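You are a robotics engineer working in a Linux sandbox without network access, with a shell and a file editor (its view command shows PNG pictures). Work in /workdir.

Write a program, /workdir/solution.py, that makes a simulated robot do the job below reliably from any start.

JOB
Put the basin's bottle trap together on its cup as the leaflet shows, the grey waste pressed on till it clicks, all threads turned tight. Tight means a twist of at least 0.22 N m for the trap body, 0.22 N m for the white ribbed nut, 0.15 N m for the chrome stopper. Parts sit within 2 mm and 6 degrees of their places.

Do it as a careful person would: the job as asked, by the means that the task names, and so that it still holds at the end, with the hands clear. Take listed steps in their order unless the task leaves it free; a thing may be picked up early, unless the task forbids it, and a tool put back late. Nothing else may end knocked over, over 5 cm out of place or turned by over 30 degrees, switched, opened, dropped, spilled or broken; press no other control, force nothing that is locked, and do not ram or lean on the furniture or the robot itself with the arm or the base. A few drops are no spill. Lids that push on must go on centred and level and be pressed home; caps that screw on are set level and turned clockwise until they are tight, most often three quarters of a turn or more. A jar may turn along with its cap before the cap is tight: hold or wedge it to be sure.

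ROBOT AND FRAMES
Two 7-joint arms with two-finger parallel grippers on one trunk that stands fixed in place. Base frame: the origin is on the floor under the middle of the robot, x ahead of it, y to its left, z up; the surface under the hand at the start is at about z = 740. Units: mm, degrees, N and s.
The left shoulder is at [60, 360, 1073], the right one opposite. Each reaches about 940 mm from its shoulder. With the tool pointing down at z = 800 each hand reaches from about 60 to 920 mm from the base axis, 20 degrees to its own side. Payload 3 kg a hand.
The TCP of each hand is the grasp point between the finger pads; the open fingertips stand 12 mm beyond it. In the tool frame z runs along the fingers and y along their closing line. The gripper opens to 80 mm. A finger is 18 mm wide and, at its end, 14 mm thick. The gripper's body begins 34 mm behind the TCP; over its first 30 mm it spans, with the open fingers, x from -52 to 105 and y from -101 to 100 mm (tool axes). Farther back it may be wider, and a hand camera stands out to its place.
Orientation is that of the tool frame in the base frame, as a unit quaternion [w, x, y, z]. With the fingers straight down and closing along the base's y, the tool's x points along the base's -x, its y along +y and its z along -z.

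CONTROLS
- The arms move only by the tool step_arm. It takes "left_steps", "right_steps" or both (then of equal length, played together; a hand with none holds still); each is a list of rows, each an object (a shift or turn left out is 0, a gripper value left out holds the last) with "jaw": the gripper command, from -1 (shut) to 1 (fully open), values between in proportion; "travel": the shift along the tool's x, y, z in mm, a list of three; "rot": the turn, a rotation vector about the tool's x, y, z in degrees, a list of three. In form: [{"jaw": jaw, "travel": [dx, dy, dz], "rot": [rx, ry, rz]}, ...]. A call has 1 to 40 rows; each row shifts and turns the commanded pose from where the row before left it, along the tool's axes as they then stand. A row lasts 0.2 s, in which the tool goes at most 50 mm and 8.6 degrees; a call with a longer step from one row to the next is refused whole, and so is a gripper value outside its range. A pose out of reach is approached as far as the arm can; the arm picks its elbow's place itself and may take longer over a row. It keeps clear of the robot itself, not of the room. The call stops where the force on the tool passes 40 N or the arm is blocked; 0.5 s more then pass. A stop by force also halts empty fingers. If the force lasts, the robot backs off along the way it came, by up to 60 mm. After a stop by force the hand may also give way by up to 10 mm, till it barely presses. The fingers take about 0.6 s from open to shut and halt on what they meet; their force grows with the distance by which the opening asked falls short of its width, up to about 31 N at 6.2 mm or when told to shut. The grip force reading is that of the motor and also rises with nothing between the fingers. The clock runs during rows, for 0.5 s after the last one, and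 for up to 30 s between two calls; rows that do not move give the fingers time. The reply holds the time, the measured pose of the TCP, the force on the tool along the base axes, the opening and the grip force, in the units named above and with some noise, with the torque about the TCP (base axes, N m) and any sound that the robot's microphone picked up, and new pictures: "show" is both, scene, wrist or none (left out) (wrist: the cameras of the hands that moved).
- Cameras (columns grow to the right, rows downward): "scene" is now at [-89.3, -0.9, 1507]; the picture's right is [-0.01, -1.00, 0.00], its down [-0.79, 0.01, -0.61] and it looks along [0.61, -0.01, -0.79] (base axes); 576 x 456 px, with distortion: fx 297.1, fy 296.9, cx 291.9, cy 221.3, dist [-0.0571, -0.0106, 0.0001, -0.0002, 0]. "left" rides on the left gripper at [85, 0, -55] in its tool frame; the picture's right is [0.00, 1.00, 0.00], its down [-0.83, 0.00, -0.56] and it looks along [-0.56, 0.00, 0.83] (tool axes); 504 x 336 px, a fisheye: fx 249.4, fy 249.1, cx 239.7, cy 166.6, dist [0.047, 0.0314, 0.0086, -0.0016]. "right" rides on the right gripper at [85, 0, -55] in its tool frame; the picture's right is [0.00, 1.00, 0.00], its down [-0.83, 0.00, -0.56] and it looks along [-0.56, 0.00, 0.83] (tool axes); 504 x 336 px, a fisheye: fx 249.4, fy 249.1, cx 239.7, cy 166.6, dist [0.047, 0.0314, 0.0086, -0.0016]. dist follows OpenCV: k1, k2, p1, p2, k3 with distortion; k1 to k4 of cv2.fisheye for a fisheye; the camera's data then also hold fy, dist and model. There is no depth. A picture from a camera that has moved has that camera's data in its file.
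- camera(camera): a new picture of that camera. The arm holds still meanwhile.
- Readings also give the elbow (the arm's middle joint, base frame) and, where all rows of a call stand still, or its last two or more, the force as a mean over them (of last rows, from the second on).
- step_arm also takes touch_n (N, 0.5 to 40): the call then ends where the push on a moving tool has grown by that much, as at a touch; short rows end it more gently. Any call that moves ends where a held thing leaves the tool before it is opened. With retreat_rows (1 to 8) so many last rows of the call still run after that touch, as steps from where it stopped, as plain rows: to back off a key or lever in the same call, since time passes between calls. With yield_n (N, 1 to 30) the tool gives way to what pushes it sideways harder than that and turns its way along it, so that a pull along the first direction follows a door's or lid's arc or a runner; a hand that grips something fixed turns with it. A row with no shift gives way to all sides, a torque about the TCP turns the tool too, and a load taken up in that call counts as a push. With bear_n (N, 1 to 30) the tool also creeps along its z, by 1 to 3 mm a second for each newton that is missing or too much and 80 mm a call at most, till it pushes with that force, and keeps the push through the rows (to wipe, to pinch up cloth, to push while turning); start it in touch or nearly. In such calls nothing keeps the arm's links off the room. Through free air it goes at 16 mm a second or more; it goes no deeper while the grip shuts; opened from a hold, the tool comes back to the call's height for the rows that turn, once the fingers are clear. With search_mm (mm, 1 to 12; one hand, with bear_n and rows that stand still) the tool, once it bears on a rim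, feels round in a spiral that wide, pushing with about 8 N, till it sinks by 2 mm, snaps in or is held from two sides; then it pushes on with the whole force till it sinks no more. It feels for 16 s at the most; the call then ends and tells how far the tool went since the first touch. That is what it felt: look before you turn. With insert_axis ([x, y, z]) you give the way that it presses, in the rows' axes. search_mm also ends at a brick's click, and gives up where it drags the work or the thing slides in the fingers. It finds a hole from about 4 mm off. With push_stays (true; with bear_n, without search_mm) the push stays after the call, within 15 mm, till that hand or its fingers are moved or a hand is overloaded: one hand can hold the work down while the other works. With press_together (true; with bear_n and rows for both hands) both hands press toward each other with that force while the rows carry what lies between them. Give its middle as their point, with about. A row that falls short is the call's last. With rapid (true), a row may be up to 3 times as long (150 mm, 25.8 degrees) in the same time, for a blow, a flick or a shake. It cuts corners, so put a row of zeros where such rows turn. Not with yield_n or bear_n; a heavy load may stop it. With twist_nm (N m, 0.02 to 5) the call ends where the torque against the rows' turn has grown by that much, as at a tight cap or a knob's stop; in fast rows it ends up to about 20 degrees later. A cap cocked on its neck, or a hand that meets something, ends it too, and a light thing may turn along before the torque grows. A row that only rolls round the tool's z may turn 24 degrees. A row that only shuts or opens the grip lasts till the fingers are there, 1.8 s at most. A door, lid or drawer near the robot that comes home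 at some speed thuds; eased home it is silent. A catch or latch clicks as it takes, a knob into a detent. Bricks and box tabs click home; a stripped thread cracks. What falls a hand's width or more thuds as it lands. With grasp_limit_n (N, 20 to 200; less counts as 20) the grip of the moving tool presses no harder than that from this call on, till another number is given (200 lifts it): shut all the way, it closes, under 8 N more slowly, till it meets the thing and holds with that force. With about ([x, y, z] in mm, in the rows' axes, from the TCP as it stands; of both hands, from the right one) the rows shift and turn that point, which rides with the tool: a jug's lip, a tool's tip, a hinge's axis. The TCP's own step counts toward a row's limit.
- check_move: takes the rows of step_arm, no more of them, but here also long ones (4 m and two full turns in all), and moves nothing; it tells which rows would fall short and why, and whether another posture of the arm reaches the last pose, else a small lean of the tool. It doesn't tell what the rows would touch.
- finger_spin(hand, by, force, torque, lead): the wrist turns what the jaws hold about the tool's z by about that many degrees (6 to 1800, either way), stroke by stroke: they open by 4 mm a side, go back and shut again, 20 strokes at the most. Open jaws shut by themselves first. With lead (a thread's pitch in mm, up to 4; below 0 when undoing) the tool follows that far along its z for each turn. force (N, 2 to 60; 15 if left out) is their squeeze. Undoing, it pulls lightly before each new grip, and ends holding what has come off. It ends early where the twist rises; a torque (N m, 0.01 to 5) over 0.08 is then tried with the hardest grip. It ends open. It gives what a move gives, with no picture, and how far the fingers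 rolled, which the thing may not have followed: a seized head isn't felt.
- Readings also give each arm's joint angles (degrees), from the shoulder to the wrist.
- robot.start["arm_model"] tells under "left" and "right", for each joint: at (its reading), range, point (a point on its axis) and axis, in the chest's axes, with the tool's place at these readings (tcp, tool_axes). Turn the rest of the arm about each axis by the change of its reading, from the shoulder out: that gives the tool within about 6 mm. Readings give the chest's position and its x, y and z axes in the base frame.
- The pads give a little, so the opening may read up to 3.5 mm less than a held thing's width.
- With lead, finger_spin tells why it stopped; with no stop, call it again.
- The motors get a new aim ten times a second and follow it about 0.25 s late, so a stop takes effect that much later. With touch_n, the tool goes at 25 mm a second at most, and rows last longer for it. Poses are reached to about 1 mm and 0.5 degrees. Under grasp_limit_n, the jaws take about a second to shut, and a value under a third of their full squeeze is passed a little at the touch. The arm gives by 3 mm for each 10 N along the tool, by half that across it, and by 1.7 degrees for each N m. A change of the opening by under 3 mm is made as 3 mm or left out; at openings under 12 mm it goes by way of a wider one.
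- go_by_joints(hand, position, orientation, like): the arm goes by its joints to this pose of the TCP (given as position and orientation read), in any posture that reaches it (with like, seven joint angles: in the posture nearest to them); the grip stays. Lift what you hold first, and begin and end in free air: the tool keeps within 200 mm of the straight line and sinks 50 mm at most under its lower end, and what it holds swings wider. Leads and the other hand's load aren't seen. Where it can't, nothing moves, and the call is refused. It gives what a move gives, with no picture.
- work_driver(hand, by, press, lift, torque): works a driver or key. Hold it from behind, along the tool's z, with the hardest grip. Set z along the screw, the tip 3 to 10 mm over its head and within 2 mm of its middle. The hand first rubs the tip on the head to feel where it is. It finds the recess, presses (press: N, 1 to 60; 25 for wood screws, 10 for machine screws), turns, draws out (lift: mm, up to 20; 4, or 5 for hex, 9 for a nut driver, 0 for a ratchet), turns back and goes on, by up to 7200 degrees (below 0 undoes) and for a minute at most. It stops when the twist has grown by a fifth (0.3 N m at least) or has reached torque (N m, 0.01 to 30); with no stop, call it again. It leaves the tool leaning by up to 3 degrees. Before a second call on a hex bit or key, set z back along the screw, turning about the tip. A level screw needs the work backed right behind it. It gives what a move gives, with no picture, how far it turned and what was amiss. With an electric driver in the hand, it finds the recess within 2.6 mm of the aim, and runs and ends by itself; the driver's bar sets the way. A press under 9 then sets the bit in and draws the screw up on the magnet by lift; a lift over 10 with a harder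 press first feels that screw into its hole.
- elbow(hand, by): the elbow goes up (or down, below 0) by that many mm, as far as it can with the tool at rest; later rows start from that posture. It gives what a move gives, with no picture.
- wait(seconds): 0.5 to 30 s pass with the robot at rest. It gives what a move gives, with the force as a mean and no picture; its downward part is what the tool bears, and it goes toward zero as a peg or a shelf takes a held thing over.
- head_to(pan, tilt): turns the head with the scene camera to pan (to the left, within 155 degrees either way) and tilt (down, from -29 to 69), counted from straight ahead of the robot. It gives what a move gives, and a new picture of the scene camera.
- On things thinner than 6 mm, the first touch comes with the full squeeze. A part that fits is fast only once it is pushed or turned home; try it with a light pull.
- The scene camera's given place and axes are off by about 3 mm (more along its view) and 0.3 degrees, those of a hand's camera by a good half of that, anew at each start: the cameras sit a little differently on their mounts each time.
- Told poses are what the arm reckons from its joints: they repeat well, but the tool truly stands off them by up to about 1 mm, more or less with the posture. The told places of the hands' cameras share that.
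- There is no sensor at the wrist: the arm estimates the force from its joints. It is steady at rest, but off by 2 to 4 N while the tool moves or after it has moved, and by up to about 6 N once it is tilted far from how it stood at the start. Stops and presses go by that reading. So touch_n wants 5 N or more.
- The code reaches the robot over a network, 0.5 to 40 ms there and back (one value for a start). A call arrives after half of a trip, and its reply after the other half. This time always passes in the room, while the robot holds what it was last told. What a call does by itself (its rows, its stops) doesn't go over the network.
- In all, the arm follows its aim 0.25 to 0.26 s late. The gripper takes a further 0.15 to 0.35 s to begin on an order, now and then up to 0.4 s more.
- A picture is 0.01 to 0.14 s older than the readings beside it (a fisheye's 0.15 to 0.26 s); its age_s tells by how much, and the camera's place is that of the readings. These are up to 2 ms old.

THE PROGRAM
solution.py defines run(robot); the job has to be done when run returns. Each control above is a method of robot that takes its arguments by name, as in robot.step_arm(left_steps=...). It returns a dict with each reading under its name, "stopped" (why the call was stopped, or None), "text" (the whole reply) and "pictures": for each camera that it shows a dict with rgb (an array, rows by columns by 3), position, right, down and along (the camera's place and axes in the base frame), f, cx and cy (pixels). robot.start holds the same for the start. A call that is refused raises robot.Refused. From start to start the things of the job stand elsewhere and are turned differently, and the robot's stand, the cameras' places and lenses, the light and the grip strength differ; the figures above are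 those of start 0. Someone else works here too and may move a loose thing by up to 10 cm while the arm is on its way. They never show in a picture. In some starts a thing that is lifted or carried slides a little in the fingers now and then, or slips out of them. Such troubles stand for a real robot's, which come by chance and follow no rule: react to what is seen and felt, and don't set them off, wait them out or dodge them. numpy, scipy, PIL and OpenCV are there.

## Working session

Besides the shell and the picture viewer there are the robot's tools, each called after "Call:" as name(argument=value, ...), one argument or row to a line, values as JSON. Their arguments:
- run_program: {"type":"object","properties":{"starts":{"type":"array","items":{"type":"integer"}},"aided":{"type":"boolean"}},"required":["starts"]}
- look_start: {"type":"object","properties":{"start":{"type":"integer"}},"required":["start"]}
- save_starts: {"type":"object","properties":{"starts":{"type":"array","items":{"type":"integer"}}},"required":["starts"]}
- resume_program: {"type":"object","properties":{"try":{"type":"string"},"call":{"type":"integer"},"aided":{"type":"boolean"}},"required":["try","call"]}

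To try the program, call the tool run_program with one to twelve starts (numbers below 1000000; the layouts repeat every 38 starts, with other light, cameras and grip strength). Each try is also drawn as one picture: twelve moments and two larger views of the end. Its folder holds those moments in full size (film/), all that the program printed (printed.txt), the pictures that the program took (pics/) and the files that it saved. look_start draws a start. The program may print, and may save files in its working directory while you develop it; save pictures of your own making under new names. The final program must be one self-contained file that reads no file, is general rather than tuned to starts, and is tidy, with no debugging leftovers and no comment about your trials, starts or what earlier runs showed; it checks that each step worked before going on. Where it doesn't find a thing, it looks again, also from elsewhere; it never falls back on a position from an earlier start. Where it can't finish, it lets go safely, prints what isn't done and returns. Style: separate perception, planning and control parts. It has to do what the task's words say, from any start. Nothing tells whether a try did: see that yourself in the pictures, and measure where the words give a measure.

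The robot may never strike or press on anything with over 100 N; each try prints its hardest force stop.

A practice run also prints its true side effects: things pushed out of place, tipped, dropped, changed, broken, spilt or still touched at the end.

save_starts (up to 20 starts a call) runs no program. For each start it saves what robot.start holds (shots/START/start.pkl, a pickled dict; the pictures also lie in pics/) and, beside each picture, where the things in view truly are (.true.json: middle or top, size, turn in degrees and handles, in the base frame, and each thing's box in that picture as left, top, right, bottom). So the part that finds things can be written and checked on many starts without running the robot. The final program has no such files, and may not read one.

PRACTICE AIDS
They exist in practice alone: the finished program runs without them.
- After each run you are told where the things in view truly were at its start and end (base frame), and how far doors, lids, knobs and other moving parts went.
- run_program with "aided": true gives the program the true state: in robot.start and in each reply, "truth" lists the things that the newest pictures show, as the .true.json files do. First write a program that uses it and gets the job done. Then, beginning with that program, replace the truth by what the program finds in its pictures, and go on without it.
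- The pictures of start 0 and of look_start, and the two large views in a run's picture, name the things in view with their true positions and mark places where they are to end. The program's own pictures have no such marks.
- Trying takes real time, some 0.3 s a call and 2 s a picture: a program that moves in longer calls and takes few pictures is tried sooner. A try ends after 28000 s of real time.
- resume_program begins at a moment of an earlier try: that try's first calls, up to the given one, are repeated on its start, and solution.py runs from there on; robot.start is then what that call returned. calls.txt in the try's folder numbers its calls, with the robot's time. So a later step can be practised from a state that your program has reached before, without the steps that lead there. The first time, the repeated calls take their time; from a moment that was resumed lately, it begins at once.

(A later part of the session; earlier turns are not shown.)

```bash
cd /workdir && cat src/e_job.py
```

```text
# ======================================================================
# The job
# ======================================================================

ATTEMPTS = 8
SEEN, CLEAR = 0.2, 0.35   # the least scores at which a loose part is believed, and the trap or a part on it
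SURE = 0.45               # the score under which a loose part gets a third look
FINGERTIP = 12.0          # beyond the TCP


class Lookout:
    """Keeps the world up to date by looking."""

    def __init__(self, rig):
        self.rig, self.world = rig, rig.world
        self.false_leads = []     # places where a missing part seemed to be from afar, but was not

    def read_room(self):
        world = self.world
        views = [View(self.rig.robot.start['pictures']['scene'])]
        world.board = find_board(views)
        world.wall = find_wall(views, world.board)
        for hand in self.rig.hands:
            hand.park()
        views = [self.rig.look_ahead()]
        world.board = find_board(views)
        world.wall, world.leaflet = find_wall(views, world.board), find_leaflet(views, world.board)
        views = self.overviews(world.board @ shift(35), (95, 270))
        world.board = find_board(views, world.board)
        self.search(views, list(PARTS), world.board @ shift(40), (224, 450))
        world.rails = [Thing(RAILS, shift(*world.things[name].middle[:2], BOARD_Z))
                       for name in ON_RAILS if name in world.things]

    def overviews(self, frame, half):
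        """Pictures from above of an area of the table."""
        grid = plan_grid(frame, half, 185).swapaxes(0, 1)
        grid[1::2] = grid[1::2, ::-1].copy()
        ahead, views = heading_of(self.world.board[:3, 0]), []
        for target in grid.reshape(-1, 3):
            try:
                views.append(self.rig.look_at(target, 300, elevations=(78, 68), headings=(ahead, ahead + 180)))
            except Refusal:
                continue
        return views

    def search(self, views, names, frame, half):
        found = find_parts(views, self.world, names, frame, half, self.false_leads[-3:]) if views else {}
        self.world.things.update({name: thing for name, (_, thing) in found.items()})

    def close_views(self, target, distance, elevations):
        """Pictures of a place from two sides; none if the hands can't get there."""
        try:
            return self.rig.look_round(target, distance, elevations)
        except Refusal:
            return []

    def study(self, name):
        """Looks closely at where a part is thought to be. Gives the views; none if it is not about there."""
        middle, elevations = self.world.things[name].middle, (75, 60, 48)
        views = (self.close_views(middle, 150 + SHAPES[name].reach, elevations)
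                 or self.close_views(middle, 240, (*elevations, 38)))
        score, thing = study_part(views, self.world, name, middle)
        if SEEN < score < SURE:
            with contextlib.suppress(Refusal):
                views += [self.rig.look_at(thing.middle, norm(views[0].eye - middle), elevations=elevations, unlike=views)]
            score, thing = study_part(views, self.world, name, thing.middle)
        if score < SEEN:
            return []
        self.world.things[name] = with_handy_top(thing) if name == 'pipe' else thing
        return views

    def locate(self, name):
        """Finds exactly how a part lies, searching ever more widely if need be. Gives the close views of it."""
        world = self.world
        for area in ('spot', 'near', 'table'):
            if area == 'near' and name in world.things:
                frame = placed(world.board, world.things[name].middle)
                self.search(self.close_views(frame[:3, 3], 300, (78, 65)), [name], frame, (140, 140))
            elif area == 'table':
                frame, loose = world.board @ shift(60), list(PARTS)[list(PARTS).index(name):]
                self.search(self.overviews(frame, (185, 462)), loose, frame, (290, 580))
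            if name in world.things and (views := self.study(name)):
                self.false_leads.clear()
                return views
        if name in world.things:
            self.false_leads.append(world.things.pop(name).middle)
        raise Trouble(f'the {PARTS[name].title} is nowhere to be seen')

    def locate_trap(self, name):
        """Finds where the trap stands and how it is turned, with that part on it or not. Gives the views of it."""
        trap, below = self.world.things['cup'], built(name, False)
        shapes = [below, below.topped(SHAPES[name], PARTS[name].lands), built(name)]
        for radius, distance in ((14, 150), (112, 250), (14, 150)):
            height = trap.shape.height
            views = self.rig.look_round(trap.middle + height / 5 * Z, distance + height / 3, (45, 55))
            score, pose = find_trap(views, shapes, trap.pose, radius)
            if score > (CLEAR if radius < 20 else SEEN):
                trap.pose = pose
                if radius < 20:
                    return views
        raise Trouble('the trap is not standing where it can be seen')

    def inspect(self, name):
        """The pose in which a part sits on the trap, in the trap's frame; None if it is not on it."""
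        part, trap = PARTS[name], self.world.things['cup']
        views = self.locate_trap(name)
        trap.shape = built(name, False)
        score, pose = (find_ring_on_trap(views, self.world.board, trap, name) if part.ring
                       else find_on_trap(views, trap, name))
        print('   inspect', name, round(score, 2), (pose[:3, 3] - part.seat * Z).round(1), tilt_of(pose).round(1))
        if score < CLEAR:
            return None
        trap.shape = trap.shape.topped(SHAPES[name], pose[2, 3] if pose[2, 3] > part.seat + 2 else part.seat)
        self.world.things.pop(name, None)
        return pose


class Fitter:
    """Puts the trap together, part by part."""

    def __init__(self, rig):
        self.rig, self.world, self.lookout = rig, rig.world, Lookout(rig)
        self.done = []
        self.aim_off = np.zeros(3)    # along the tool's axes, learnt from where a ring has caught on the rim

    @property
    def trap(self):
        return self.world.things['cup']

    # Picking up and setting down

    def choose_grip(self, name):
        """The hand and the Plan for gripping a loose part, and the Part that tells how it is then handled."""
        def planner(hand):
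            return first_in_reach(self.world, hand, plans(self.world, hand, name))

        for plans, part in ((foot_plans, by_foot(name)), (pick_plans, PARTS[name]), (pinch_plans, by_girth(name))):
            with contextlib.suppress(Refusal):
                return *self.rig.choose('grip it', planner), part
        raise Refusal(f'neither hand can grip the {part.title}')

    def pick(self, name):
        """Grips a loose part and lifts it. Gives the hand that holds it."""
        world, views = self.world, self.lookout.locate(name)
        hand, plan, part = self.choose_grip(name)
        hand.set_gap(part.opening)
        hand.travel(plan.tool @ shift(z=-STAND_OFF), plan.joints)
        thing, view = world.things[name], hand.look()
        pose = fit(thing.shape, thing.pose, views + [view], (2, 2, 0.3, 0, 0, 0))
        if fitness(thing.shape, pose, [view]) < 0.5 * fitness(thing.shape, pose, views):
            raise Trouble(f'the {part.title} no longer lies as it did')
        grip = inverse(thing.pose) @ plan.tool
        hand.move(pose @ grip @ shift(z=-35))
        hand.feel(pose @ grip, stride=3.0)
        if norm((pose @ grip - hand.pose)[:3, 3]) > 4:
            raise Trouble(f'the fingers met something on the way to the {part.title}')
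        hand.grip(part)
        x, _, z = (inverse(hand.pose) @ pose @ grip)[:3, 3]
        hand.load = Thing(world.things.pop(name).shape, shift(x, 0, z) @ inverse(grip))
        self.check_load(hand, name, hand.look(hand.rows_to(moved(hand.commanded, STAND_OFF * Z), 12.0)))
        return hand

    def check_load(self, hand, name, view):
        """Makes sure that the part is still held, and notes how it sits in the fingers."""
        if not hand.holding:
            raise Trouble(f'the {PARTS[name].title} slipped out of the fingers')
        if not hand.gripped.soft:
            hand.load = find_load(view, name, hand.load)

    def set_down(self, hand, name, to_work=False):
        """Rests the held part on the board: where it can be gripped better, or where the trap is to be built."""
        world, hands, title = self.world, self.rig.hands, PARTS[name].title
        plan = (plan_set_down(world, hand, name, *plan_work_spots(world, hands)) if to_work
                else plan_set_down(world, hand, name, *plan_spare_spots(world, hand), self.able_hands()))
        if plan is None:
            raise Trouble(f'there is no room to set the {title} down')
        hand.travel(moved(plan.tool, STAND_OFF * Z), plan.joints)
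        hand.rise(20 - STAND_OFF, 12.0)
        hand.press(30, 9.0)
        world.things[name] = Thing(hand.load.shape, hand.pose @ hand.load.pose)
        hand.let_go()
        hand.go(hand.rows_to(hand.commanded @ shift(z=-STAND_OFF), 15.0))

    def hand_over(self, giver, name):
        """Passes a part that is held by its foot to the other hand, which takes it by its top. Gives that hand."""
        taker, part = self.rig.other(giver), PARTS[name]
        if not (plans := plan_hand_over(self.world, giver, taker, name)):
            raise Trouble(f'there is no room to turn the {part.title} over')
        give, take = plans
        giver.travel(give.tool, give.joints)
        taker.set_gap(part.opening)
        taker.travel(take.tool @ shift(z=-STAND_OFF), take.joints)
        grip = inverse(give.tool @ giver.load.pose) @ take.tool
        self.check_load(giver, name, giver.look())
        if taker.feel(placed(take.tool, (giver.pose @ giver.load.pose @ grip)[:3, 3]), 10.0, 3.0):
            raise Trouble(f'the fingers met something on the way to the {part.title}')
        taker.grip(part)
        taker.load = Thing(giver.load.shape, inverse(grip))
        giver.let_go()
        giver.move(giver.commanded @ shift(z=-STAND_OFF), 10.0)
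        giver.park()
        self.world.idle_arm = giver.bulk()
        self.check_load(taker, name, taker.look())
        return taker

    def able_hands(self):
        """The hands that reach over the trap where it now stands."""
        hands = self.rig.hands
        return [hand for hand in hands if self.done and stretch_over(hand, [self.trap.pose[:3, 3]])[0] < np.inf] or hands

    def fetch(self, name):
        """Gives a hand that holds the part straight from above, after as many new grips as that takes."""
        for _ in range(5):
            hand = self.pick(name)
            if lean_of(hand.load.pose) > 160 and not PARTS[name].ring:
                hand = self.hand_over(hand, name)
            if hand not in self.able_hands():
                hand.setbacks += 3
            elif hand.gripped is PARTS[name] and lean_of(hand.load.pose) < 5:
                return hand
            self.set_down(hand, name)
        raise Trouble(f'the {PARTS[name].title} cannot be gripped straight')

    # Putting parts on

    def take_aim(self, hand, name):
        """Brings the held part over the trap, after a look at both from next to there."""
        trap = self.trap
        for _ in range(2):
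            plan = plan_over(self.world, hand, trap.shape.height + 18, inverse(hand.load.pose),
                             WOUND_UP if PARTS[name].pitch else MIDWAY, aside=AIM_ASIDE)
            if plan is None:
                raise Trouble(f'the {hand.side} hand cannot get over the trap')
            hand.travel(plan.tool @ shift(-AIM_ASIDE), plan.joints)
            view = hand.look()
            self.check_load(hand, name, view)
            score, pose = find_top([view], trap, [Thing(hand.load.shape, view.tool @ hand.load.pose)])
            if score > CLEAR:
                trap.pose = pose
                return hand.move(plan.tool)
            self.lookout.locate_trap(name)
        raise Trouble('the top of the trap cannot be made out')

    def bring_over(self, hand, height, within=0.2):
        """Holds the part level, with its foot over the middle of the trap at that height."""
        goal = placed(levelled(hand.commanded @ hand.load.pose), self.trap.pose[:3, 3] + height * Z)
        hand.align(goal @ inverse(hand.load.pose) @ shift(*self.aim_off), within)

    def height_of_load(self, hand):
        return (hand.pose @ hand.load.pose - self.trap.pose)[2, 3]

    def lower(self, hand, name):
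        """Lowers the held part onto the trap as far as it goes easily; tells whether it got past the trap's rim."""
        part = PARTS[name]
        if part.soft:
            self.bring_over(hand, part.meets + 4, within=2)
            hand.load = find_load(hand.look([{}] * 3), name, hand.load)
        self.bring_over(hand, part.meets + 2.5)
        hand.press(self.height_of_load(hand) - part.lands, 9.0)
        height = self.height_of_load(hand)
        print('   landed', name, round(height - part.lands, 1), (hand.pose @ hand.load.pose - self.trap.pose)[:2, 3].round(1))
        if part.aside:
            slant = find_ring_slant(hand.look(), hand.load, self.trap)
            if norm(slant) > 3:
                self.aim_off -= 0.5 * slant / norm(slant)
            return norm(slant) <= 3
        if part.meets - part.lands < 4:       # too small a step to be felt
            return True
        past_rim = max(part.meets - 5, (part.meets + part.lands) / 2)
        if self.height_of_load(hand) > past_rim:
            self.check_load(hand, name, hand.look())
        return self.height_of_load(hand) <= past_rim

    def put_on(self, hand, name):
        """Leaves the held part on the trap, started in its thread or its fit."""
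        part, self.rig.sounds = PARTS[name], ''
        for _ in range(1 if part.ring else 3):
            self.take_aim(hand, name)
            if self.lower(hand, name):
                break
            hand.rise(self.trap.shape.height + 18 - self.height_of_load(hand), 4.0)
        else:
            raise Trouble(f'the {part.title} caught on the rim')
        if part.pitch:
            self.stroke(hand, part, min(STROKE, hand.reserve - RUN_OUT), 2.5)
        elif name in ('waste', 'gasket'):
            hand.press(part.lands - part.seat + 3, 18.0)
            print('   pushed', name, round(self.height_of_load(hand) - part.seat, 1))
        self.trap.shape = self.trap.shape.topped(SHAPES[name], self.height_of_load(hand))
        hand.let_go()
        hand.rise(STAND_OFF)

    def come_over(self, height, gap, **wishes):
        """Gives an empty hand that stands centred over the trap, with its fingertips at that height."""
        hand, plan = self.rig.choose('get over the trap', lambda hand: plan_over(
            self.world, hand, height + FINGERTIP + 15, TOOL_DOWN, **wishes))
        hand.set_gap(gap)
        hand.travel(plan.tool, plan.joints)
        hand.align(moved(plan.tool, -15 * Z), within=0.5)
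        return hand

    def press_down(self, name, pose, heading):
        """Presses a part down with the fingertips, on the two sides that lie along that heading.

        A ring that still stands over the rim is only pressed flush with it, which keeps it from tipping.
        """
        part = PARTS[name]
        gap, face = part.press
        top = carry(pose, SHAPES[name].hull)[:, 2].max()
        if part.ring and top > part.meets + 1.5:
            gap -= 10
        above = max(self.trap.shape.height, top) + 3
        hand = self.come_over(above, gap, headings=(heading - 90, heading + 90))
        start = hand.commanded
        hand.press(above - part.seat - face, 32.0)
        print('   press', name, gap, round(hand.pose[2, 3] - BOARD_Z - FINGERTIP - face - part.seat, 1))
        hand.move(moved(start, 10 * Z))

    def take_off(self, name, pose):
        """Pinches a ring that hangs askew on the trap by its two level sides, and lays it on the board."""
        ring, heading = Thing(SHAPES[name], self.trap.pose @ pose), heading_of(pose[:3, 2])
        hand = self.come_over(self.trap.shape.height + 15, 70, headings=(heading, heading + 180))
        hand.feel(placed(hand.commanded, ring.middle + (FINGERTIP - 2.5) * Z))
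        hand.grip(by_girth(name))
        hand.load = Thing(ring.shape, inverse(hand.pose) @ ring.pose)
        self.trap.shape = built(name, False)
        clear = moved(hand.commanded, STAND_OFF * Z)
        hand.play(hand.rows_to(clear, 3.0))       # this may stop where the ring comes free and goes limp
        hand.move(clear, 4.0)
        self.set_down(hand, name)

    def seat(self, name, pose):
        """Presses a part until it is seen to be home, or on its thread. Gives its pose there."""
        part = PARTS[name]
        for presses in range(7):
            if pose is None:
                raise Trouble(f'the {part.title} is not on the trap')
            level, height = tilt_of(pose) < 4.5, pose[2, 3]
            silent = name == 'waste' and not any(sound in self.rig.sounds for sound in ('snap', 'click'))
            if level and (height < part.lands + 2 if part.pitch else presses > 2 * silent and height < part.seat + 1.5):
                return pose
            hanging = part.ring and carry(pose, SHAPES[name].hull)[:, 2].max() > part.meets + 4
            if hanging and (presses > 2 or tilt_of(pose) > 19):
                self.take_off(name, pose)
                break
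            self.press_down(name, pose, heading_of(pose[:3, 2]) if tilt_of(pose) > 2 else 70 * presses)
            pose = self.lookout.inspect(name)
        raise Trouble(f'the {part.title} does not go home')

    # Threads

    def stroke(self, hand, part, degrees, give):
        """Turns the gripped part clockwise, leaning on it till the arm gives by so much, to keep the cup still."""
        hand.go([{'travel': [0, 0, give + part.pitch * degrees / 360]}, *hand.roll(degrees), {'travel': [0, 0, -give]}])

    def come_round(self, name, height, reserve):
        """Gives a hand with its open fingers round a part that sits at that height on the trap."""
        part, trap = PARTS[name], self.trap
        hand = self.come_over(trap.shape.height + 4, part.opening, reserve=reserve)
        if hand.feel(moved(hand.commanded, (BOARD_Z + height + part.grip - hand.pose[2, 3]) * Z), 10.0, 3.0):
            raise Trouble(f'the fingers met something on the way to the {part.title}')
        return hand

    def leave_trap(self, hand):
        if hand.gripped:
            hand.let_go()
        self.trap.pose = placed(self.trap.pose, [*hand.pose[:2, 3], BOARD_Z])
        hand.rise(STAND_OFF)

    def screw_down(self, name, height):
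        """Runs a part down its thread, stroke by stroke, with the trap standing free."""
        part = PARTS[name]
        lead = part.pitch * STROKE / 360
        hand, due = self.come_round(name, height, WOUND_UP - 90), height
        while True:
            score, pose = find_between_fingers(hand.look(), name, height)
            if score < SEEN:
                raise Trouble(f'the {part.title} is not between the fingers')
            height = pose[2, 3] - BOARD_Z
            print('   stroke', (pose - hand.pose)[:2, 3].round(1), round(height - part.seat, 1), round(due - part.seat, 1), round(score, 2))
            if due < part.seat - (1.2 if height < part.seat + 1.2 else 8):
                break
            upright = levelled(hand.commanded @ TOOL_DOWN) @ TOOL_DOWN
            hand.go(hand.rows_to(placed(upright, pose[:3, 3] + part.grip * Z), 10.0) + hand.roll(-90))
            hand.grip(part)
            behind = height - max(due, part.seat)
            self.stroke(hand, part, STROKE, np.clip(3 * behind, 2.5, 8))
            hand.let_go()
            hand.go(hand.roll(90 - STROKE))
            due, height = due - lead, max(height - lead, part.seat)
        self.leave_trap(hand)

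    def tighten(self, name):
        """Turns a part tight with one hand while the other holds the trap from the side."""
        part = PARTS[name]
        for attempt in range(5):
            pose = self.seat(name, self.lookout.inspect(name))
            hand = self.come_round(name, pose[2, 3], MIDWAY)
            holder = self.rig.other(hand)
            if hold := plan_hold(self.world, hand, holder, name):
                break
            hand.grip(part)
            if attempt == 1:
                hand.move(moved(hand.commanded, plan_slide(self.world, self.rig.hands)), 8.0)
            self.stroke(hand, part, 80, 0)
            self.leave_trap(hand)
        else:
            raise Trouble('there is no room to hold the trap')
        roll, lift, plan = hold
        print('   hold', round(roll), lift, round(plan.cost, 1), (plan.tool[:3, 3] - self.trap.pose[:3, 3]).round(), plan.tool[:3, 2].round(2))
        hand.go(hand.roll(roll))
        hand.grip(part)
        stand_off = plan.tool @ shift(z=-HOLDER_STAND_OFF)
        holder.travel(stand_off, plan.joints)
        hand.rise(lift, 10.0)
        holder.move(plan.tool @ shift(z=-50))
        if holder.feel(plan.tool, 10.0, 4.0):
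            raise Trouble('the holding hand met something on its way')
        holder.set_gap(0)
        self.twist(hand, holder, part)
        holder.set_gap(80)
        holder.move(stand_off)
        if lift:
            hand.rise(8 - lift, 10.0)
            hand.press(12, 8.0)
        self.leave_trap(hand)
        holder.park()

    def twist(self, hand, holder, part):
        """Turns the gripped part in small steps until the hands feel well over the twist that it must have."""
        def felt():
            return np.array([hand.reading('ft_torque')[2], -holder.reading('ft_torque')[2]])

        for _ in range(10):
            hand.go([{}] * 3)
            idle, twists = felt(), [0.0]
            for _ in range(TIGHTENING_TURN // 3):
                hand.go(hand.roll(3, stride=1) + [{}] * 3)
                twists.append(np.mean(felt() - idle))
                print('   twist', (felt() - idle).round(2))
                if min(twists[-2:]) > 2.1 * part.tight:
                    return
            if np.median(twists) > 1.6 * part.tight:      # the pads slide on it: it turns no more
                return
            hand.let_go()
            hand.go(hand.roll(-TIGHTENING_TURN))
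            hand.grip(part)
        raise Trouble(f'the {part.title} does not get tight')

    # The whole

    def may_be_on_trap(self, name):
        thing = self.world.things.get(name)
        return thing is None or norm((thing.middle - self.trap.middle)[:2]) < 65

    def fit_part(self, name):
        """Takes a part to its place, from wherever it is."""
        if name == 'cup':
            self.set_down(self.fetch(name), name, to_work=True)
            self.trap.pose = shift(*self.trap.pose[:2, 3], BOARD_Z)
            self.lookout.locate_trap(name)
            return
        if not self.may_be_on_trap(name) or (pose := self.lookout.inspect(name)) is None:
            self.put_on(self.fetch(name), name)
            pose = self.lookout.inspect(name)
        pose = self.seat(name, pose)
        if PARTS[name].pitch:
            self.screw_down(name, pose[2, 3])
            self.tighten(name)
            if self.seat(name, self.lookout.inspect(name))[2, 3] > PARTS[name].seat + 1.5:
                raise Trouble(f'the {PARTS[name].title} is tight before it is home')

    def free_hand(self, hand, name):
        """After a mishap: leaves a hand empty and clear, with what it held resting on the trap or the board."""
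        pose = hand.pose @ (hand.load.pose if hand.load else np.eye(4))
        offset = (pose - self.trap.pose)[:3, 3] if self.done else np.full(3, np.inf)
        at_trap = norm(offset[:2]) < 12 and offset[2] < PARTS[name].meets - 5
        sideways = lean_of(hand.pose) > 65
        if hand.load and hand.holding and not at_trap:
            hand.rise(min(max(1040 - hand.pose[2, 3], 0), STAND_OFF), 6.0)
            return self.set_down(hand, name)
        if hand.load and not at_trap:
            self.world.things[name] = Thing(hand.load.shape, shift(*pose[:2, 3], BOARD_Z))
        elif hand.holding and lean_of(hand.pose) < 10:
            hand.press(150, 12.0)
        if hand.gripped:
            hand.let_go()
        elif sideways:
            hand.set_gap(80)
        if hand.pose[2, 3] < 1020:
            hand.feel(hand.commanded @ shift(z=-HOLDER_STAND_OFF if sideways else -STAND_OFF), 15.0, 5.0)

    def free_hands(self, name):
        for hand in sorted(self.rig.hands, key=lambda hand: (bool(hand.load), -lean_of(hand.pose))):
            if hand.load or not hand.parked:
                self.free_hand(hand, name)

    def finish_part(self, name):
        """Fits a part, trying anew after each mishap."""
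        self.aim_off = np.zeros(3)
        for attempt in range(ATTEMPTS):
            for hand in self.rig.hands:
                hand.setbacks = hand.setbacks + (not hand.parked) if attempt else 0
            try:
                if attempt:
                    self.free_hands(name)
                return self.fit_part(name)
            except Trouble as trouble:
                print(f'While fitting the {PARTS[name].title}: {trouble}.')
        self.free_hands(name)
        raise Trouble(f'the {PARTS[name].title} could not be fitted')

    def work(self):
        self.lookout.read_room()
        for name in PARTS:
            self.finish_part(name)
            self.done.append(name)

    def withdraw(self):
        """Takes the hands clear of the work; what one of them still holds is first lowered until it rests."""
        for hand in self.rig.hands:
            try:
                if hand.holding:
                    hand.press(hand.pose[2, 3] - TABLE_Z, 25.0)
                if hand.gripped:
                    hand.let_go()
                hand.park()
            except Trouble as trouble:
                print(f'While withdrawing: {trouble}.')


def run(robot):
    fitter = Fitter(Rig(robot))
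    try:
        fitter.work()
        print('The trap is put together.')
    except Trouble as trouble:
        missing = ', '.join(part.title for name, part in PARTS.items() if name not in fitter.done)
        print(f'Stopped, because {trouble}. Not fitted: {missing}.')
    fitter.withdraw()
```

```bash
cd /workdir && cat src/c_plans.py
```

```text
FINGER_COUNT = len(finger_balls(0))
MOST_LEAN = 52                # of the tool, when it picks a part up or sets it down
STAND_OFF = 55                # how far back along the tool a hand waits before it grips
HOLDER_STAND_OFF = 130
AIM_ASIDE = 45                # where the trap stands, along the tool's x, to be seen past the fingers
REGRIP_COST = 25


def lean_of(tools):
    return 180 - tilt_of(tools)


def awkwardness(tools):
    """The cost of gripping with the tool leaning, or with one finger lower than the other."""
    return (lean_of(tools) / 25) ** 2 + (tools[..., 2, 1] / 0.12) ** 2


def crowding(world, tools, balls, but=()):
    """The cost of having things close to the hand at each pose; infinite where it would hit one."""
    room = room_of(lambda points: world.things_distance(points, but), tools, balls)
    return np.where(room < 4, np.inf, (np.maximum(22 - room, 0) / 7) ** 2)


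def grazing(floor_distance, tools, balls, give=0):
    """The cost of having the hand close to the floor at each pose; infinite where it dips in by more than `give`."""
    fingers, palm = (room_of(floor_distance, tools, some) for some in np.split(balls, [FINGER_COUNT]))
    cost = (np.maximum(15 - palm, 0) / 4) ** 2 + np.maximum(-fingers, 0) ** 2 / 2
    return np.where((fingers + give > 0.3) & (palm + give > 5), cost, np.inf)


def ranked_plans(world, hand, tools, costs, stand_offs, apart=1.0):
    """Plans for those of some tool poses that the arm can take: the cheaper ones first, and no two much alike."""
    kinematics, ranked, given = hand.kinematics, np.argsort(costs)[:np.isfinite(costs).sum()], []
    for first in range(0, min(len(ranked), 1000), 100):
        batch = ranked[first:first + 100]
        joints, strain = kinematics.postures(tools[batch])
        waiting, reached = kinematics.solve(stand_offs[batch], joints)
        room = np.minimum(arm_room(world, kinematics, joints), arm_room(world, kinematics, waiting))
        total = np.where(reached & (room > 10), costs[batch] + strain + kinematics.strain(waiting), np.inf)
        for best in np.argsort(total)[:np.isfinite(total).sum()]:
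            tool = tools[batch[best]]
            if all(np.linalg.norm((tool - other) * [2, 2, 2, 1 / 30]) > apart for other in given):
                given.append(tool)
                yield Plan(total[best], tool, waiting[best])


def restings(name, grips, opening, give=0):
    """For each grip: the best pose in which to set the part on a floor at height 0, and what that costs."""
    shape, balls = SHAPES[name], hand_balls(opening)
    poses, costs = np.zeros(grips.shape), np.full(len(grips), np.inf)
    for tilt, roll in itertools.product(REST_TILTS[name], (-90, 90) if name == 'body' else steps(36)):
        pose = turn(Y, tilt) @ turn(Z, roll) @ shift(*-shape.middle)
        pose = moved(pose, -carry(pose, shape.hull)[:, 2].min() * Z)
        tools = pose @ grips
        cost = tilt / 3 + awkwardness(tools) + np.where(lean_of(tools) < MOST_LEAN + give, 0, np.inf)
        cost[cost < costs] += grazing(lambda points: points[..., 2], tools[cost < costs], balls, give)
        poses[cost < costs], costs = pose, np.minimum(cost, costs)
    return poses, costs


@functools.cache
def grip_choices(name):
    """The ways to grip a part, and what each costs in further handling.

    A straight grip is best. Any other serves to set the part down more upright or more freely.
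    """
    part = PARTS[name]
    slanted = [shift(y=part.aside) @ turn(Y, slant) @ shift(z=part.grip - part.pivot) @ TOOL_DOWN
               for slant in np.arange(-180, 180, 7.5)]
    grips = np.array([handle @ turn(Z, heading) @ grip for handle in (shift(z=part.pivot), *part.spare_handles)
                      for heading in steps(36) for grip in slanted])
    grips = grips[np.min([room_of(SHAPES[name].distance, grips @ shift(z=-back), hand_balls(part.opening))
                          for back in (0, 15, 35)], 0) > 0.5]
    costs = restings(name, grips, part.opening)[1] + REGRIP_COST * (lean_of(grips) > 1)
    return grips[np.isfinite(costs)], costs[np.isfinite(costs)]


def with_handy_top(thing):
    """A thing that is alike at both ends, with the higher or nearer end taken for its top."""
    if thing.pose[:3, 2] @ (2 * Z - X) > 0:
        return thing
    return Thing(thing.shape, thing.pose @ shift(z=thing.shape.height) @ turn(Y, 180))


def grip_plans(world, hand, name, tools, costs, opening):
    """Plans for those of some grips on a part for which there is room where it lies, the best first."""
    balls = hand_balls(opening)
    fair = (lean_of(tools) < MOST_LEAN) & (abs(tools[:, 2, 1]) < 0.45)
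    tools, costs = tools[fair], (costs + awkwardness(tools))[fair] + grazing(world.floor_distance, tools[fair], balls)
    tools, costs = tools[np.isfinite(costs)], costs[np.isfinite(costs)]
    for back in (0, 15, 35, STAND_OFF):
        costs += crowding(world, tools @ shift(z=-back), balls, but=[name]) / 4
        costs += crowding(world, moved(tools, back * Z), balls, but=[name]) / 4
    return ranked_plans(world, hand, tools, costs, tools @ shift(z=-STAND_OFF))


def pick_plans(world, hand, name):
    """Plans for gripping a part so that it can be fitted, or set down better."""
    grips, costs = grip_choices(name)
    if name == 'body':
        costs = costs + 2 * (1 + grips[:, 0, 0])      # its outlet is best kept out of the camera's view
    return grip_plans(world, hand, name, world.things[name].pose @ grips, costs, PARTS[name].opening)


def foot_plans(world, hand, name):
    """Plans for gripping a part by its foot, if it lies upside down."""
    pose, part = world.things[name].pose, by_foot(name)
    tools = np.array([pose @ turn(Z, heading) @ shift(z=part.grip) for heading in steps(36)])
    return grip_plans(world, hand, name, tools, 0, part.opening) if lean_of(pose) < MOST_LEAN else ()


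def pinch_plans(world, hand, name):
    """Plans for pinching a hemmed-in part across its girth, if only with the fingers' corners."""
    thing, opening = world.things[name], by_girth(name).opening
    length, fingers = thing.shape.height, finger_balls(opening)
    widest = max(thing.shape.pieces[0].tubes, key=lambda tube: tube[1])
    heights = [np.mean(widest[2:])] + ([0.15 * length, 0.6 * length] if length > 51 else [])
    tools = thing.pose @ np.array([shift(z=height) @ turn(Z, heading) @ turn(Y, slant) @ shift(z=-6)
                                   for height in heights for heading in steps(36) for slant in steps(36)])
    tools = moved(tools, np.maximum(1.2 - room_of(world.floor_distance, tools, fingers), 0)[:, None] * Z)
    tools = tools[np.min([room_of(thing.distance, tools @ shift(z=-back), hand_balls(opening))
                          for back in (0, 15, 35)], 0) > 1]
    return grip_plans(world, hand, name, tools, 0, opening)


def first_in_reach(world, hand, plans):
    """The first of the Plans to which the hand has a direct way, or else a roundabout one; or None."""
    plans, spare = itertools.tee(plans)
    direct = (plan for plan in itertools.islice(plans, 12) if can_reach(world, hand, plan))
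    roundabout = (plan for plan in itertools.islice(spare, 3) if can_reach(world, hand, plan, roundabout=True))
    return next(itertools.chain(direct, roundabout), None)


def board_spots(world, margin, spacing):
    return plan_grid(world.board, BOARD_HALF - margin, spacing).reshape(-1, 3)


def edge_risk(world, spots):
    """The cost of working toward the table's front edge, over which a part could roll."""
    return (np.minimum((spots - world.board[:3, 3]) @ world.board[:3, 0], 0) / 45) ** 2


def elbow_room(world, spots):
    """How far spots on the board are from everything that stands up from it."""
    distances = [world.things_distance(spots + height * Z) for height in (5, 30, 80)]
    return np.min(distances + [rails.distance(spots) for rails in world.rails], 0)


def overshadowing(traps, height, parts):
    """The cost of having a trap of that height close to the wrist when a part is picked up."""
    wrists = parts - 0.25 * height * X
    return (np.maximum(70 + 0.55 * height - norm((wrists - traps)[..., :2]), 0) / 25) ** 2


def stretch_over(hand, spots):
    """The strain of working over a trap that stands on each of the spots; infinite out of reach."""
    return hand.kinematics.postures(np.array([shift(*spot + [AIM_ASIDE, 0, 270]) @ TOOL_DOWN for spot in spots]))[1]


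def plan_work_spots(world, hands):
    """Spots on the board with their costs for building the trap: in easy reach of both hands, with room round them."""
    spots = board_spots(world, 50, 20)
    spots = spots[abs(spots[:, 1]) < 200]
    costs = (np.maximum(100 - elbow_room(world, spots), 0) / 15) ** 2 + (spots[:, 1] / 120) ** 2 + edge_risk(world, spots)
    height = 0
    for name, part in PARTS.items():
        if name in world.things:
            costs += overshadowing(spots, height, world.things[name].middle)
        height = max(height, part.seat + SHAPES[name].height)
    return spots, costs + sum(stretch_over(hand, spots) for hand in hands)


def plan_slide(world, hands):
    """The shift along the board that takes the trap to the best work spot with nothing in the way."""
    place, world = world.things['cup'].pose[:3, 3], world.but_with('cup', None)
    spots, costs = plan_work_spots(world, hands)
    room = elbow_room(world, np.linspace(place, spots, 12))
    costs = np.where(room.min(0) > min(room[0, 0] - 3, 66), costs + norm(spots - place) / 200, np.inf)
    return (spots[costs.argmin()] - place) * np.isfinite(costs.min())


def plan_spare_spots(world, hand):
    """Spots on the board with their costs for setting the held part down."""
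    reach = hand.load.shape.reach
    spots = board_spots(world, 15 + reach * 0.8, 35)
    room = elbow_room(world, spots) - reach
    costs = (np.maximum(60 - room, 0) / 25) ** 2 + norm(spots - hand.pose[:3, 3]) / 200 + edge_risk(world, spots)
    if 'cup' in world.things:
        costs += overshadowing(world.things['cup'].middle, world.things['cup'].shape.height, spots)
    return spots, np.where(room > 0, costs, np.inf)


def plan_set_down(world, hand, name, spots, spot_costs, pickers=()):
    """The Plan for resting the held part on one of the spots, or None.

    If there are `pickers`, one of those hands is to get a good grip on it there.
    """
    grip, balls = inverse(hand.load.pose), hand_balls(hand.gripped.opening)
    (resting,), (cost,) = restings(name, grip[None], hand.gripped.opening, give=10)
    order = np.argsort(spot_costs)[:60]
    poses = np.array([shift(*spots[i]) @ turn(Z, heading) @ resting for i in order for heading in steps(18)])
    tools = poses @ grip
    costs = cost + np.repeat(spot_costs[order], 18) + crowding(world, tools, hand.balls())
    costs += norm((tools - hand.pose)[:, :3, 0]) + 3 * poses[:, 0, 2]     # a lying part's top should face the robot
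    for away in (tools, tools @ shift(z=-STAND_OFF), moved(tools, STAND_OFF * Z)):
        costs += crowding(world, away, balls) / 2
    plans = ranked_plans(world, hand, tools, costs, moved(tools, STAND_OFF * Z), apart=2.2 if pickers else 1.0)
    if not pickers:
        return first_in_reach(world, hand, plans)

    def with_next_pick(plan):
        then = world.but_with(name, Thing(hand.load.shape, plan.tool @ hand.load.pose))
        picks = [next(pick_plans(then, picker, name), None) for picker in pickers]
        return plan.cost + 2 * min([pick.cost for pick in picks if pick], default=200)

    return first_in_reach(world, hand, sorted(itertools.islice(plans, 24 if tilt_of(resting) > 1 else 6), key=with_next_pick))


def plan_hand_over(world, giver, taker, name):
    """The Plans by which two hands meet in the air, so that the taker gets a straight grip on the part; or None."""
    part, world = PARTS[name], world.but_with(name, None)
    across = -90 if giver.side == 'left' else 90
    ways = [turn(Z, across + veer) @ turn(Y, 90) @ turn(Z, roll) for veer in (-25, 0, 25) for roll in (135, 225)]
    tools = np.array([moved(way, spot + height * Z)
                      for spot in board_spots(world, 70, 70) for height in (150, 230, 340) for way in ways])
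    costs = (tools[:, 2, 3] - BOARD_Z) / 50 + (tools[:, 1, 3] / 120) ** 2 + edge_risk(world, tools[:, :3, 3])
    grips = [giver.load.pose @ turn(Z, heading) @ shift(z=part.grip) @ TOOL_DOWN for heading in steps(36)]
    grips = np.array(sorted(grips, key=lambda grip: abs(grip[1, 1]))[:2])     # with the fingers across the giver's
    back = shift(z=-STAND_OFF)

    def roomy(poses):
        room = np.minimum(*(room_of(world.distance, some, hand_balls(80)) for some in (poses, poses @ back)))
        return np.where(room > 25, 0, np.inf)

    for give in itertools.islice(ranked_plans(world, giver, tools, costs + roomy(tools), tools, apart=0), 300):
        takes = give.tool @ grips
        for take in ranked_plans(world, taker, takes, roomy(takes), takes @ back):
            if take.cost < 5 and can_reach(world, giver, give) and can_reach(world, taker, take):
                return give, take
    return None


WOUND_UP, MIDWAY, RUN_OUT = 299, 164, 29      # the last joint's reserve in the course of a stroke
STROKE = WOUND_UP - RUN_OUT
TIGHTENING_TURN = 45
# Heights over the cup's foot at which the trap can be held against the twist on each thread.
HOLDS = {'body': (18, 25), 'nut': (18, 25, 50, 65, 85), 'stopper': (18, 25, 50, 65, 85, 167)}


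def plan_over(world, hand, height, grip, reserve=MIDWAY, headings=steps(24), aside=0):
    """The Plan for a grip on something that high on the trap, with about that reserve to roll on; or None.

    The hand is to arrive that far `aside`, back along the tool's x.
    """
    kinematics = hand.kinematics
    tools = np.array([world.things['cup'].pose @ shift(z=height) @ turn(Z, heading) @ grip for heading in headings])
    joints, costs = kinematics.postures(tools)
    waiting, reached = kinematics.solve(tools @ shift(-aside), joints)
    costs += np.where(reached, abs(kinematics.reserve(joints) - reserve) / 60, np.inf)
    costs += crowding(world, tools, hand.balls(), but=['cup'])
    best = costs.argmin()
    return Plan(costs[best], tools[best], waiting[best]) if np.isfinite(costs[best]) else None


def side_grips(shape, name):
    """Grips from the side by which the trap can be held while that part is tightened, and their costs."""
    grips = np.array([turn(Z, heading) @ shift(z=height) @ turn(Y, 90 + pitch) @ turn(Z, roll) @ shift(z=-3)
                      for heading in steps(24) for height in HOLDS[name] for pitch in (0, 7, 14, 21)
                      for roll in (0, 180)])
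    room = np.min([room_of(shape.distance, grips @ shift(z=-back), hand_balls(gap))
                   for back, gap in ((0, 68), (0, 80), (25, 80), (50, 80))], 0).reshape(24, -1)
    swing = range(-1, 5 if name == 'body' else 2)     # in steps of heading: the outlet turns with the body
    room = np.min([np.roll(room, -step, 0) for step in swing], 0).ravel()
    return grips[room > 3], np.maximum(6 - room[room > 3], 0)


def plan_hold(world, hand, holder, name):
    """How the holder keeps the trap still while the hand, now over it, tightens a part; or None.

    It gives the hand's roll from where it is, how far it must lift the trap for the holder to fit,
    and the holder's Plan.
    """
    trap, balls = world.things['cup'], hand_balls(80)
    world, shared = world.but_with('cup', trap), copy.copy(world)
    grips, grip_costs = side_grips(trap.shape, name)
    rolls = hand.reserve - np.arange(WOUND_UP, RUN_OUT + TIGHTENING_TURN, -15)
    top = placed(hand.pose, carry(trap.pose, (PARTS[name].seat + PARTS[name].grip) * Z[None])[0])
    tops = np.array([top @ turn(Z, roll) for roll in rolls])
    swept = hand_balls(PARTS[name].opening)
    swept = np.vstack([np.c_[carry(turn(Z, degrees), swept[:, :3]), swept[:, 3]]
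                       for degrees in np.linspace(0, TIGHTENING_TURN, 4)])
    for lift in (0, 45, 70, 100, 130):
        tools = moved(trap.pose, lift * Z) @ grips
        costs = grip_costs + sum(crowding(world, tools @ shift(z=-back), balls, but=['cup'])
                                 for back in np.linspace(0, HOLDER_STAND_OFF, 5)) / 3
        costs[room_of(world.floor_distance, tools, balls) < 10] = np.inf
        costs[tools[:, 1, 2] * (1 if holder.side == 'right' else -1) < 0.1] = np.inf
        plans = ranked_plans(world, holder, tools, costs, tools @ shift(z=-HOLDER_STAND_OFF), apart=0)
        for plan in (plan for plan in plans if plan.cost < 12):
            middles = carry(plan.tool, balls[:, :3]) - lift * Z
            room = room_of(lambda points: (norm(points[..., None, :] - middles) - balls[:, 3]).min(-1), tops, swept)
            shared.idle_arm = hand.bulk(rolls[room.argmax()])
            if room.max() > 14 and can_reach(shared, holder, plan):
                return rolls[room.argmax()], lift, plan
    return None
```

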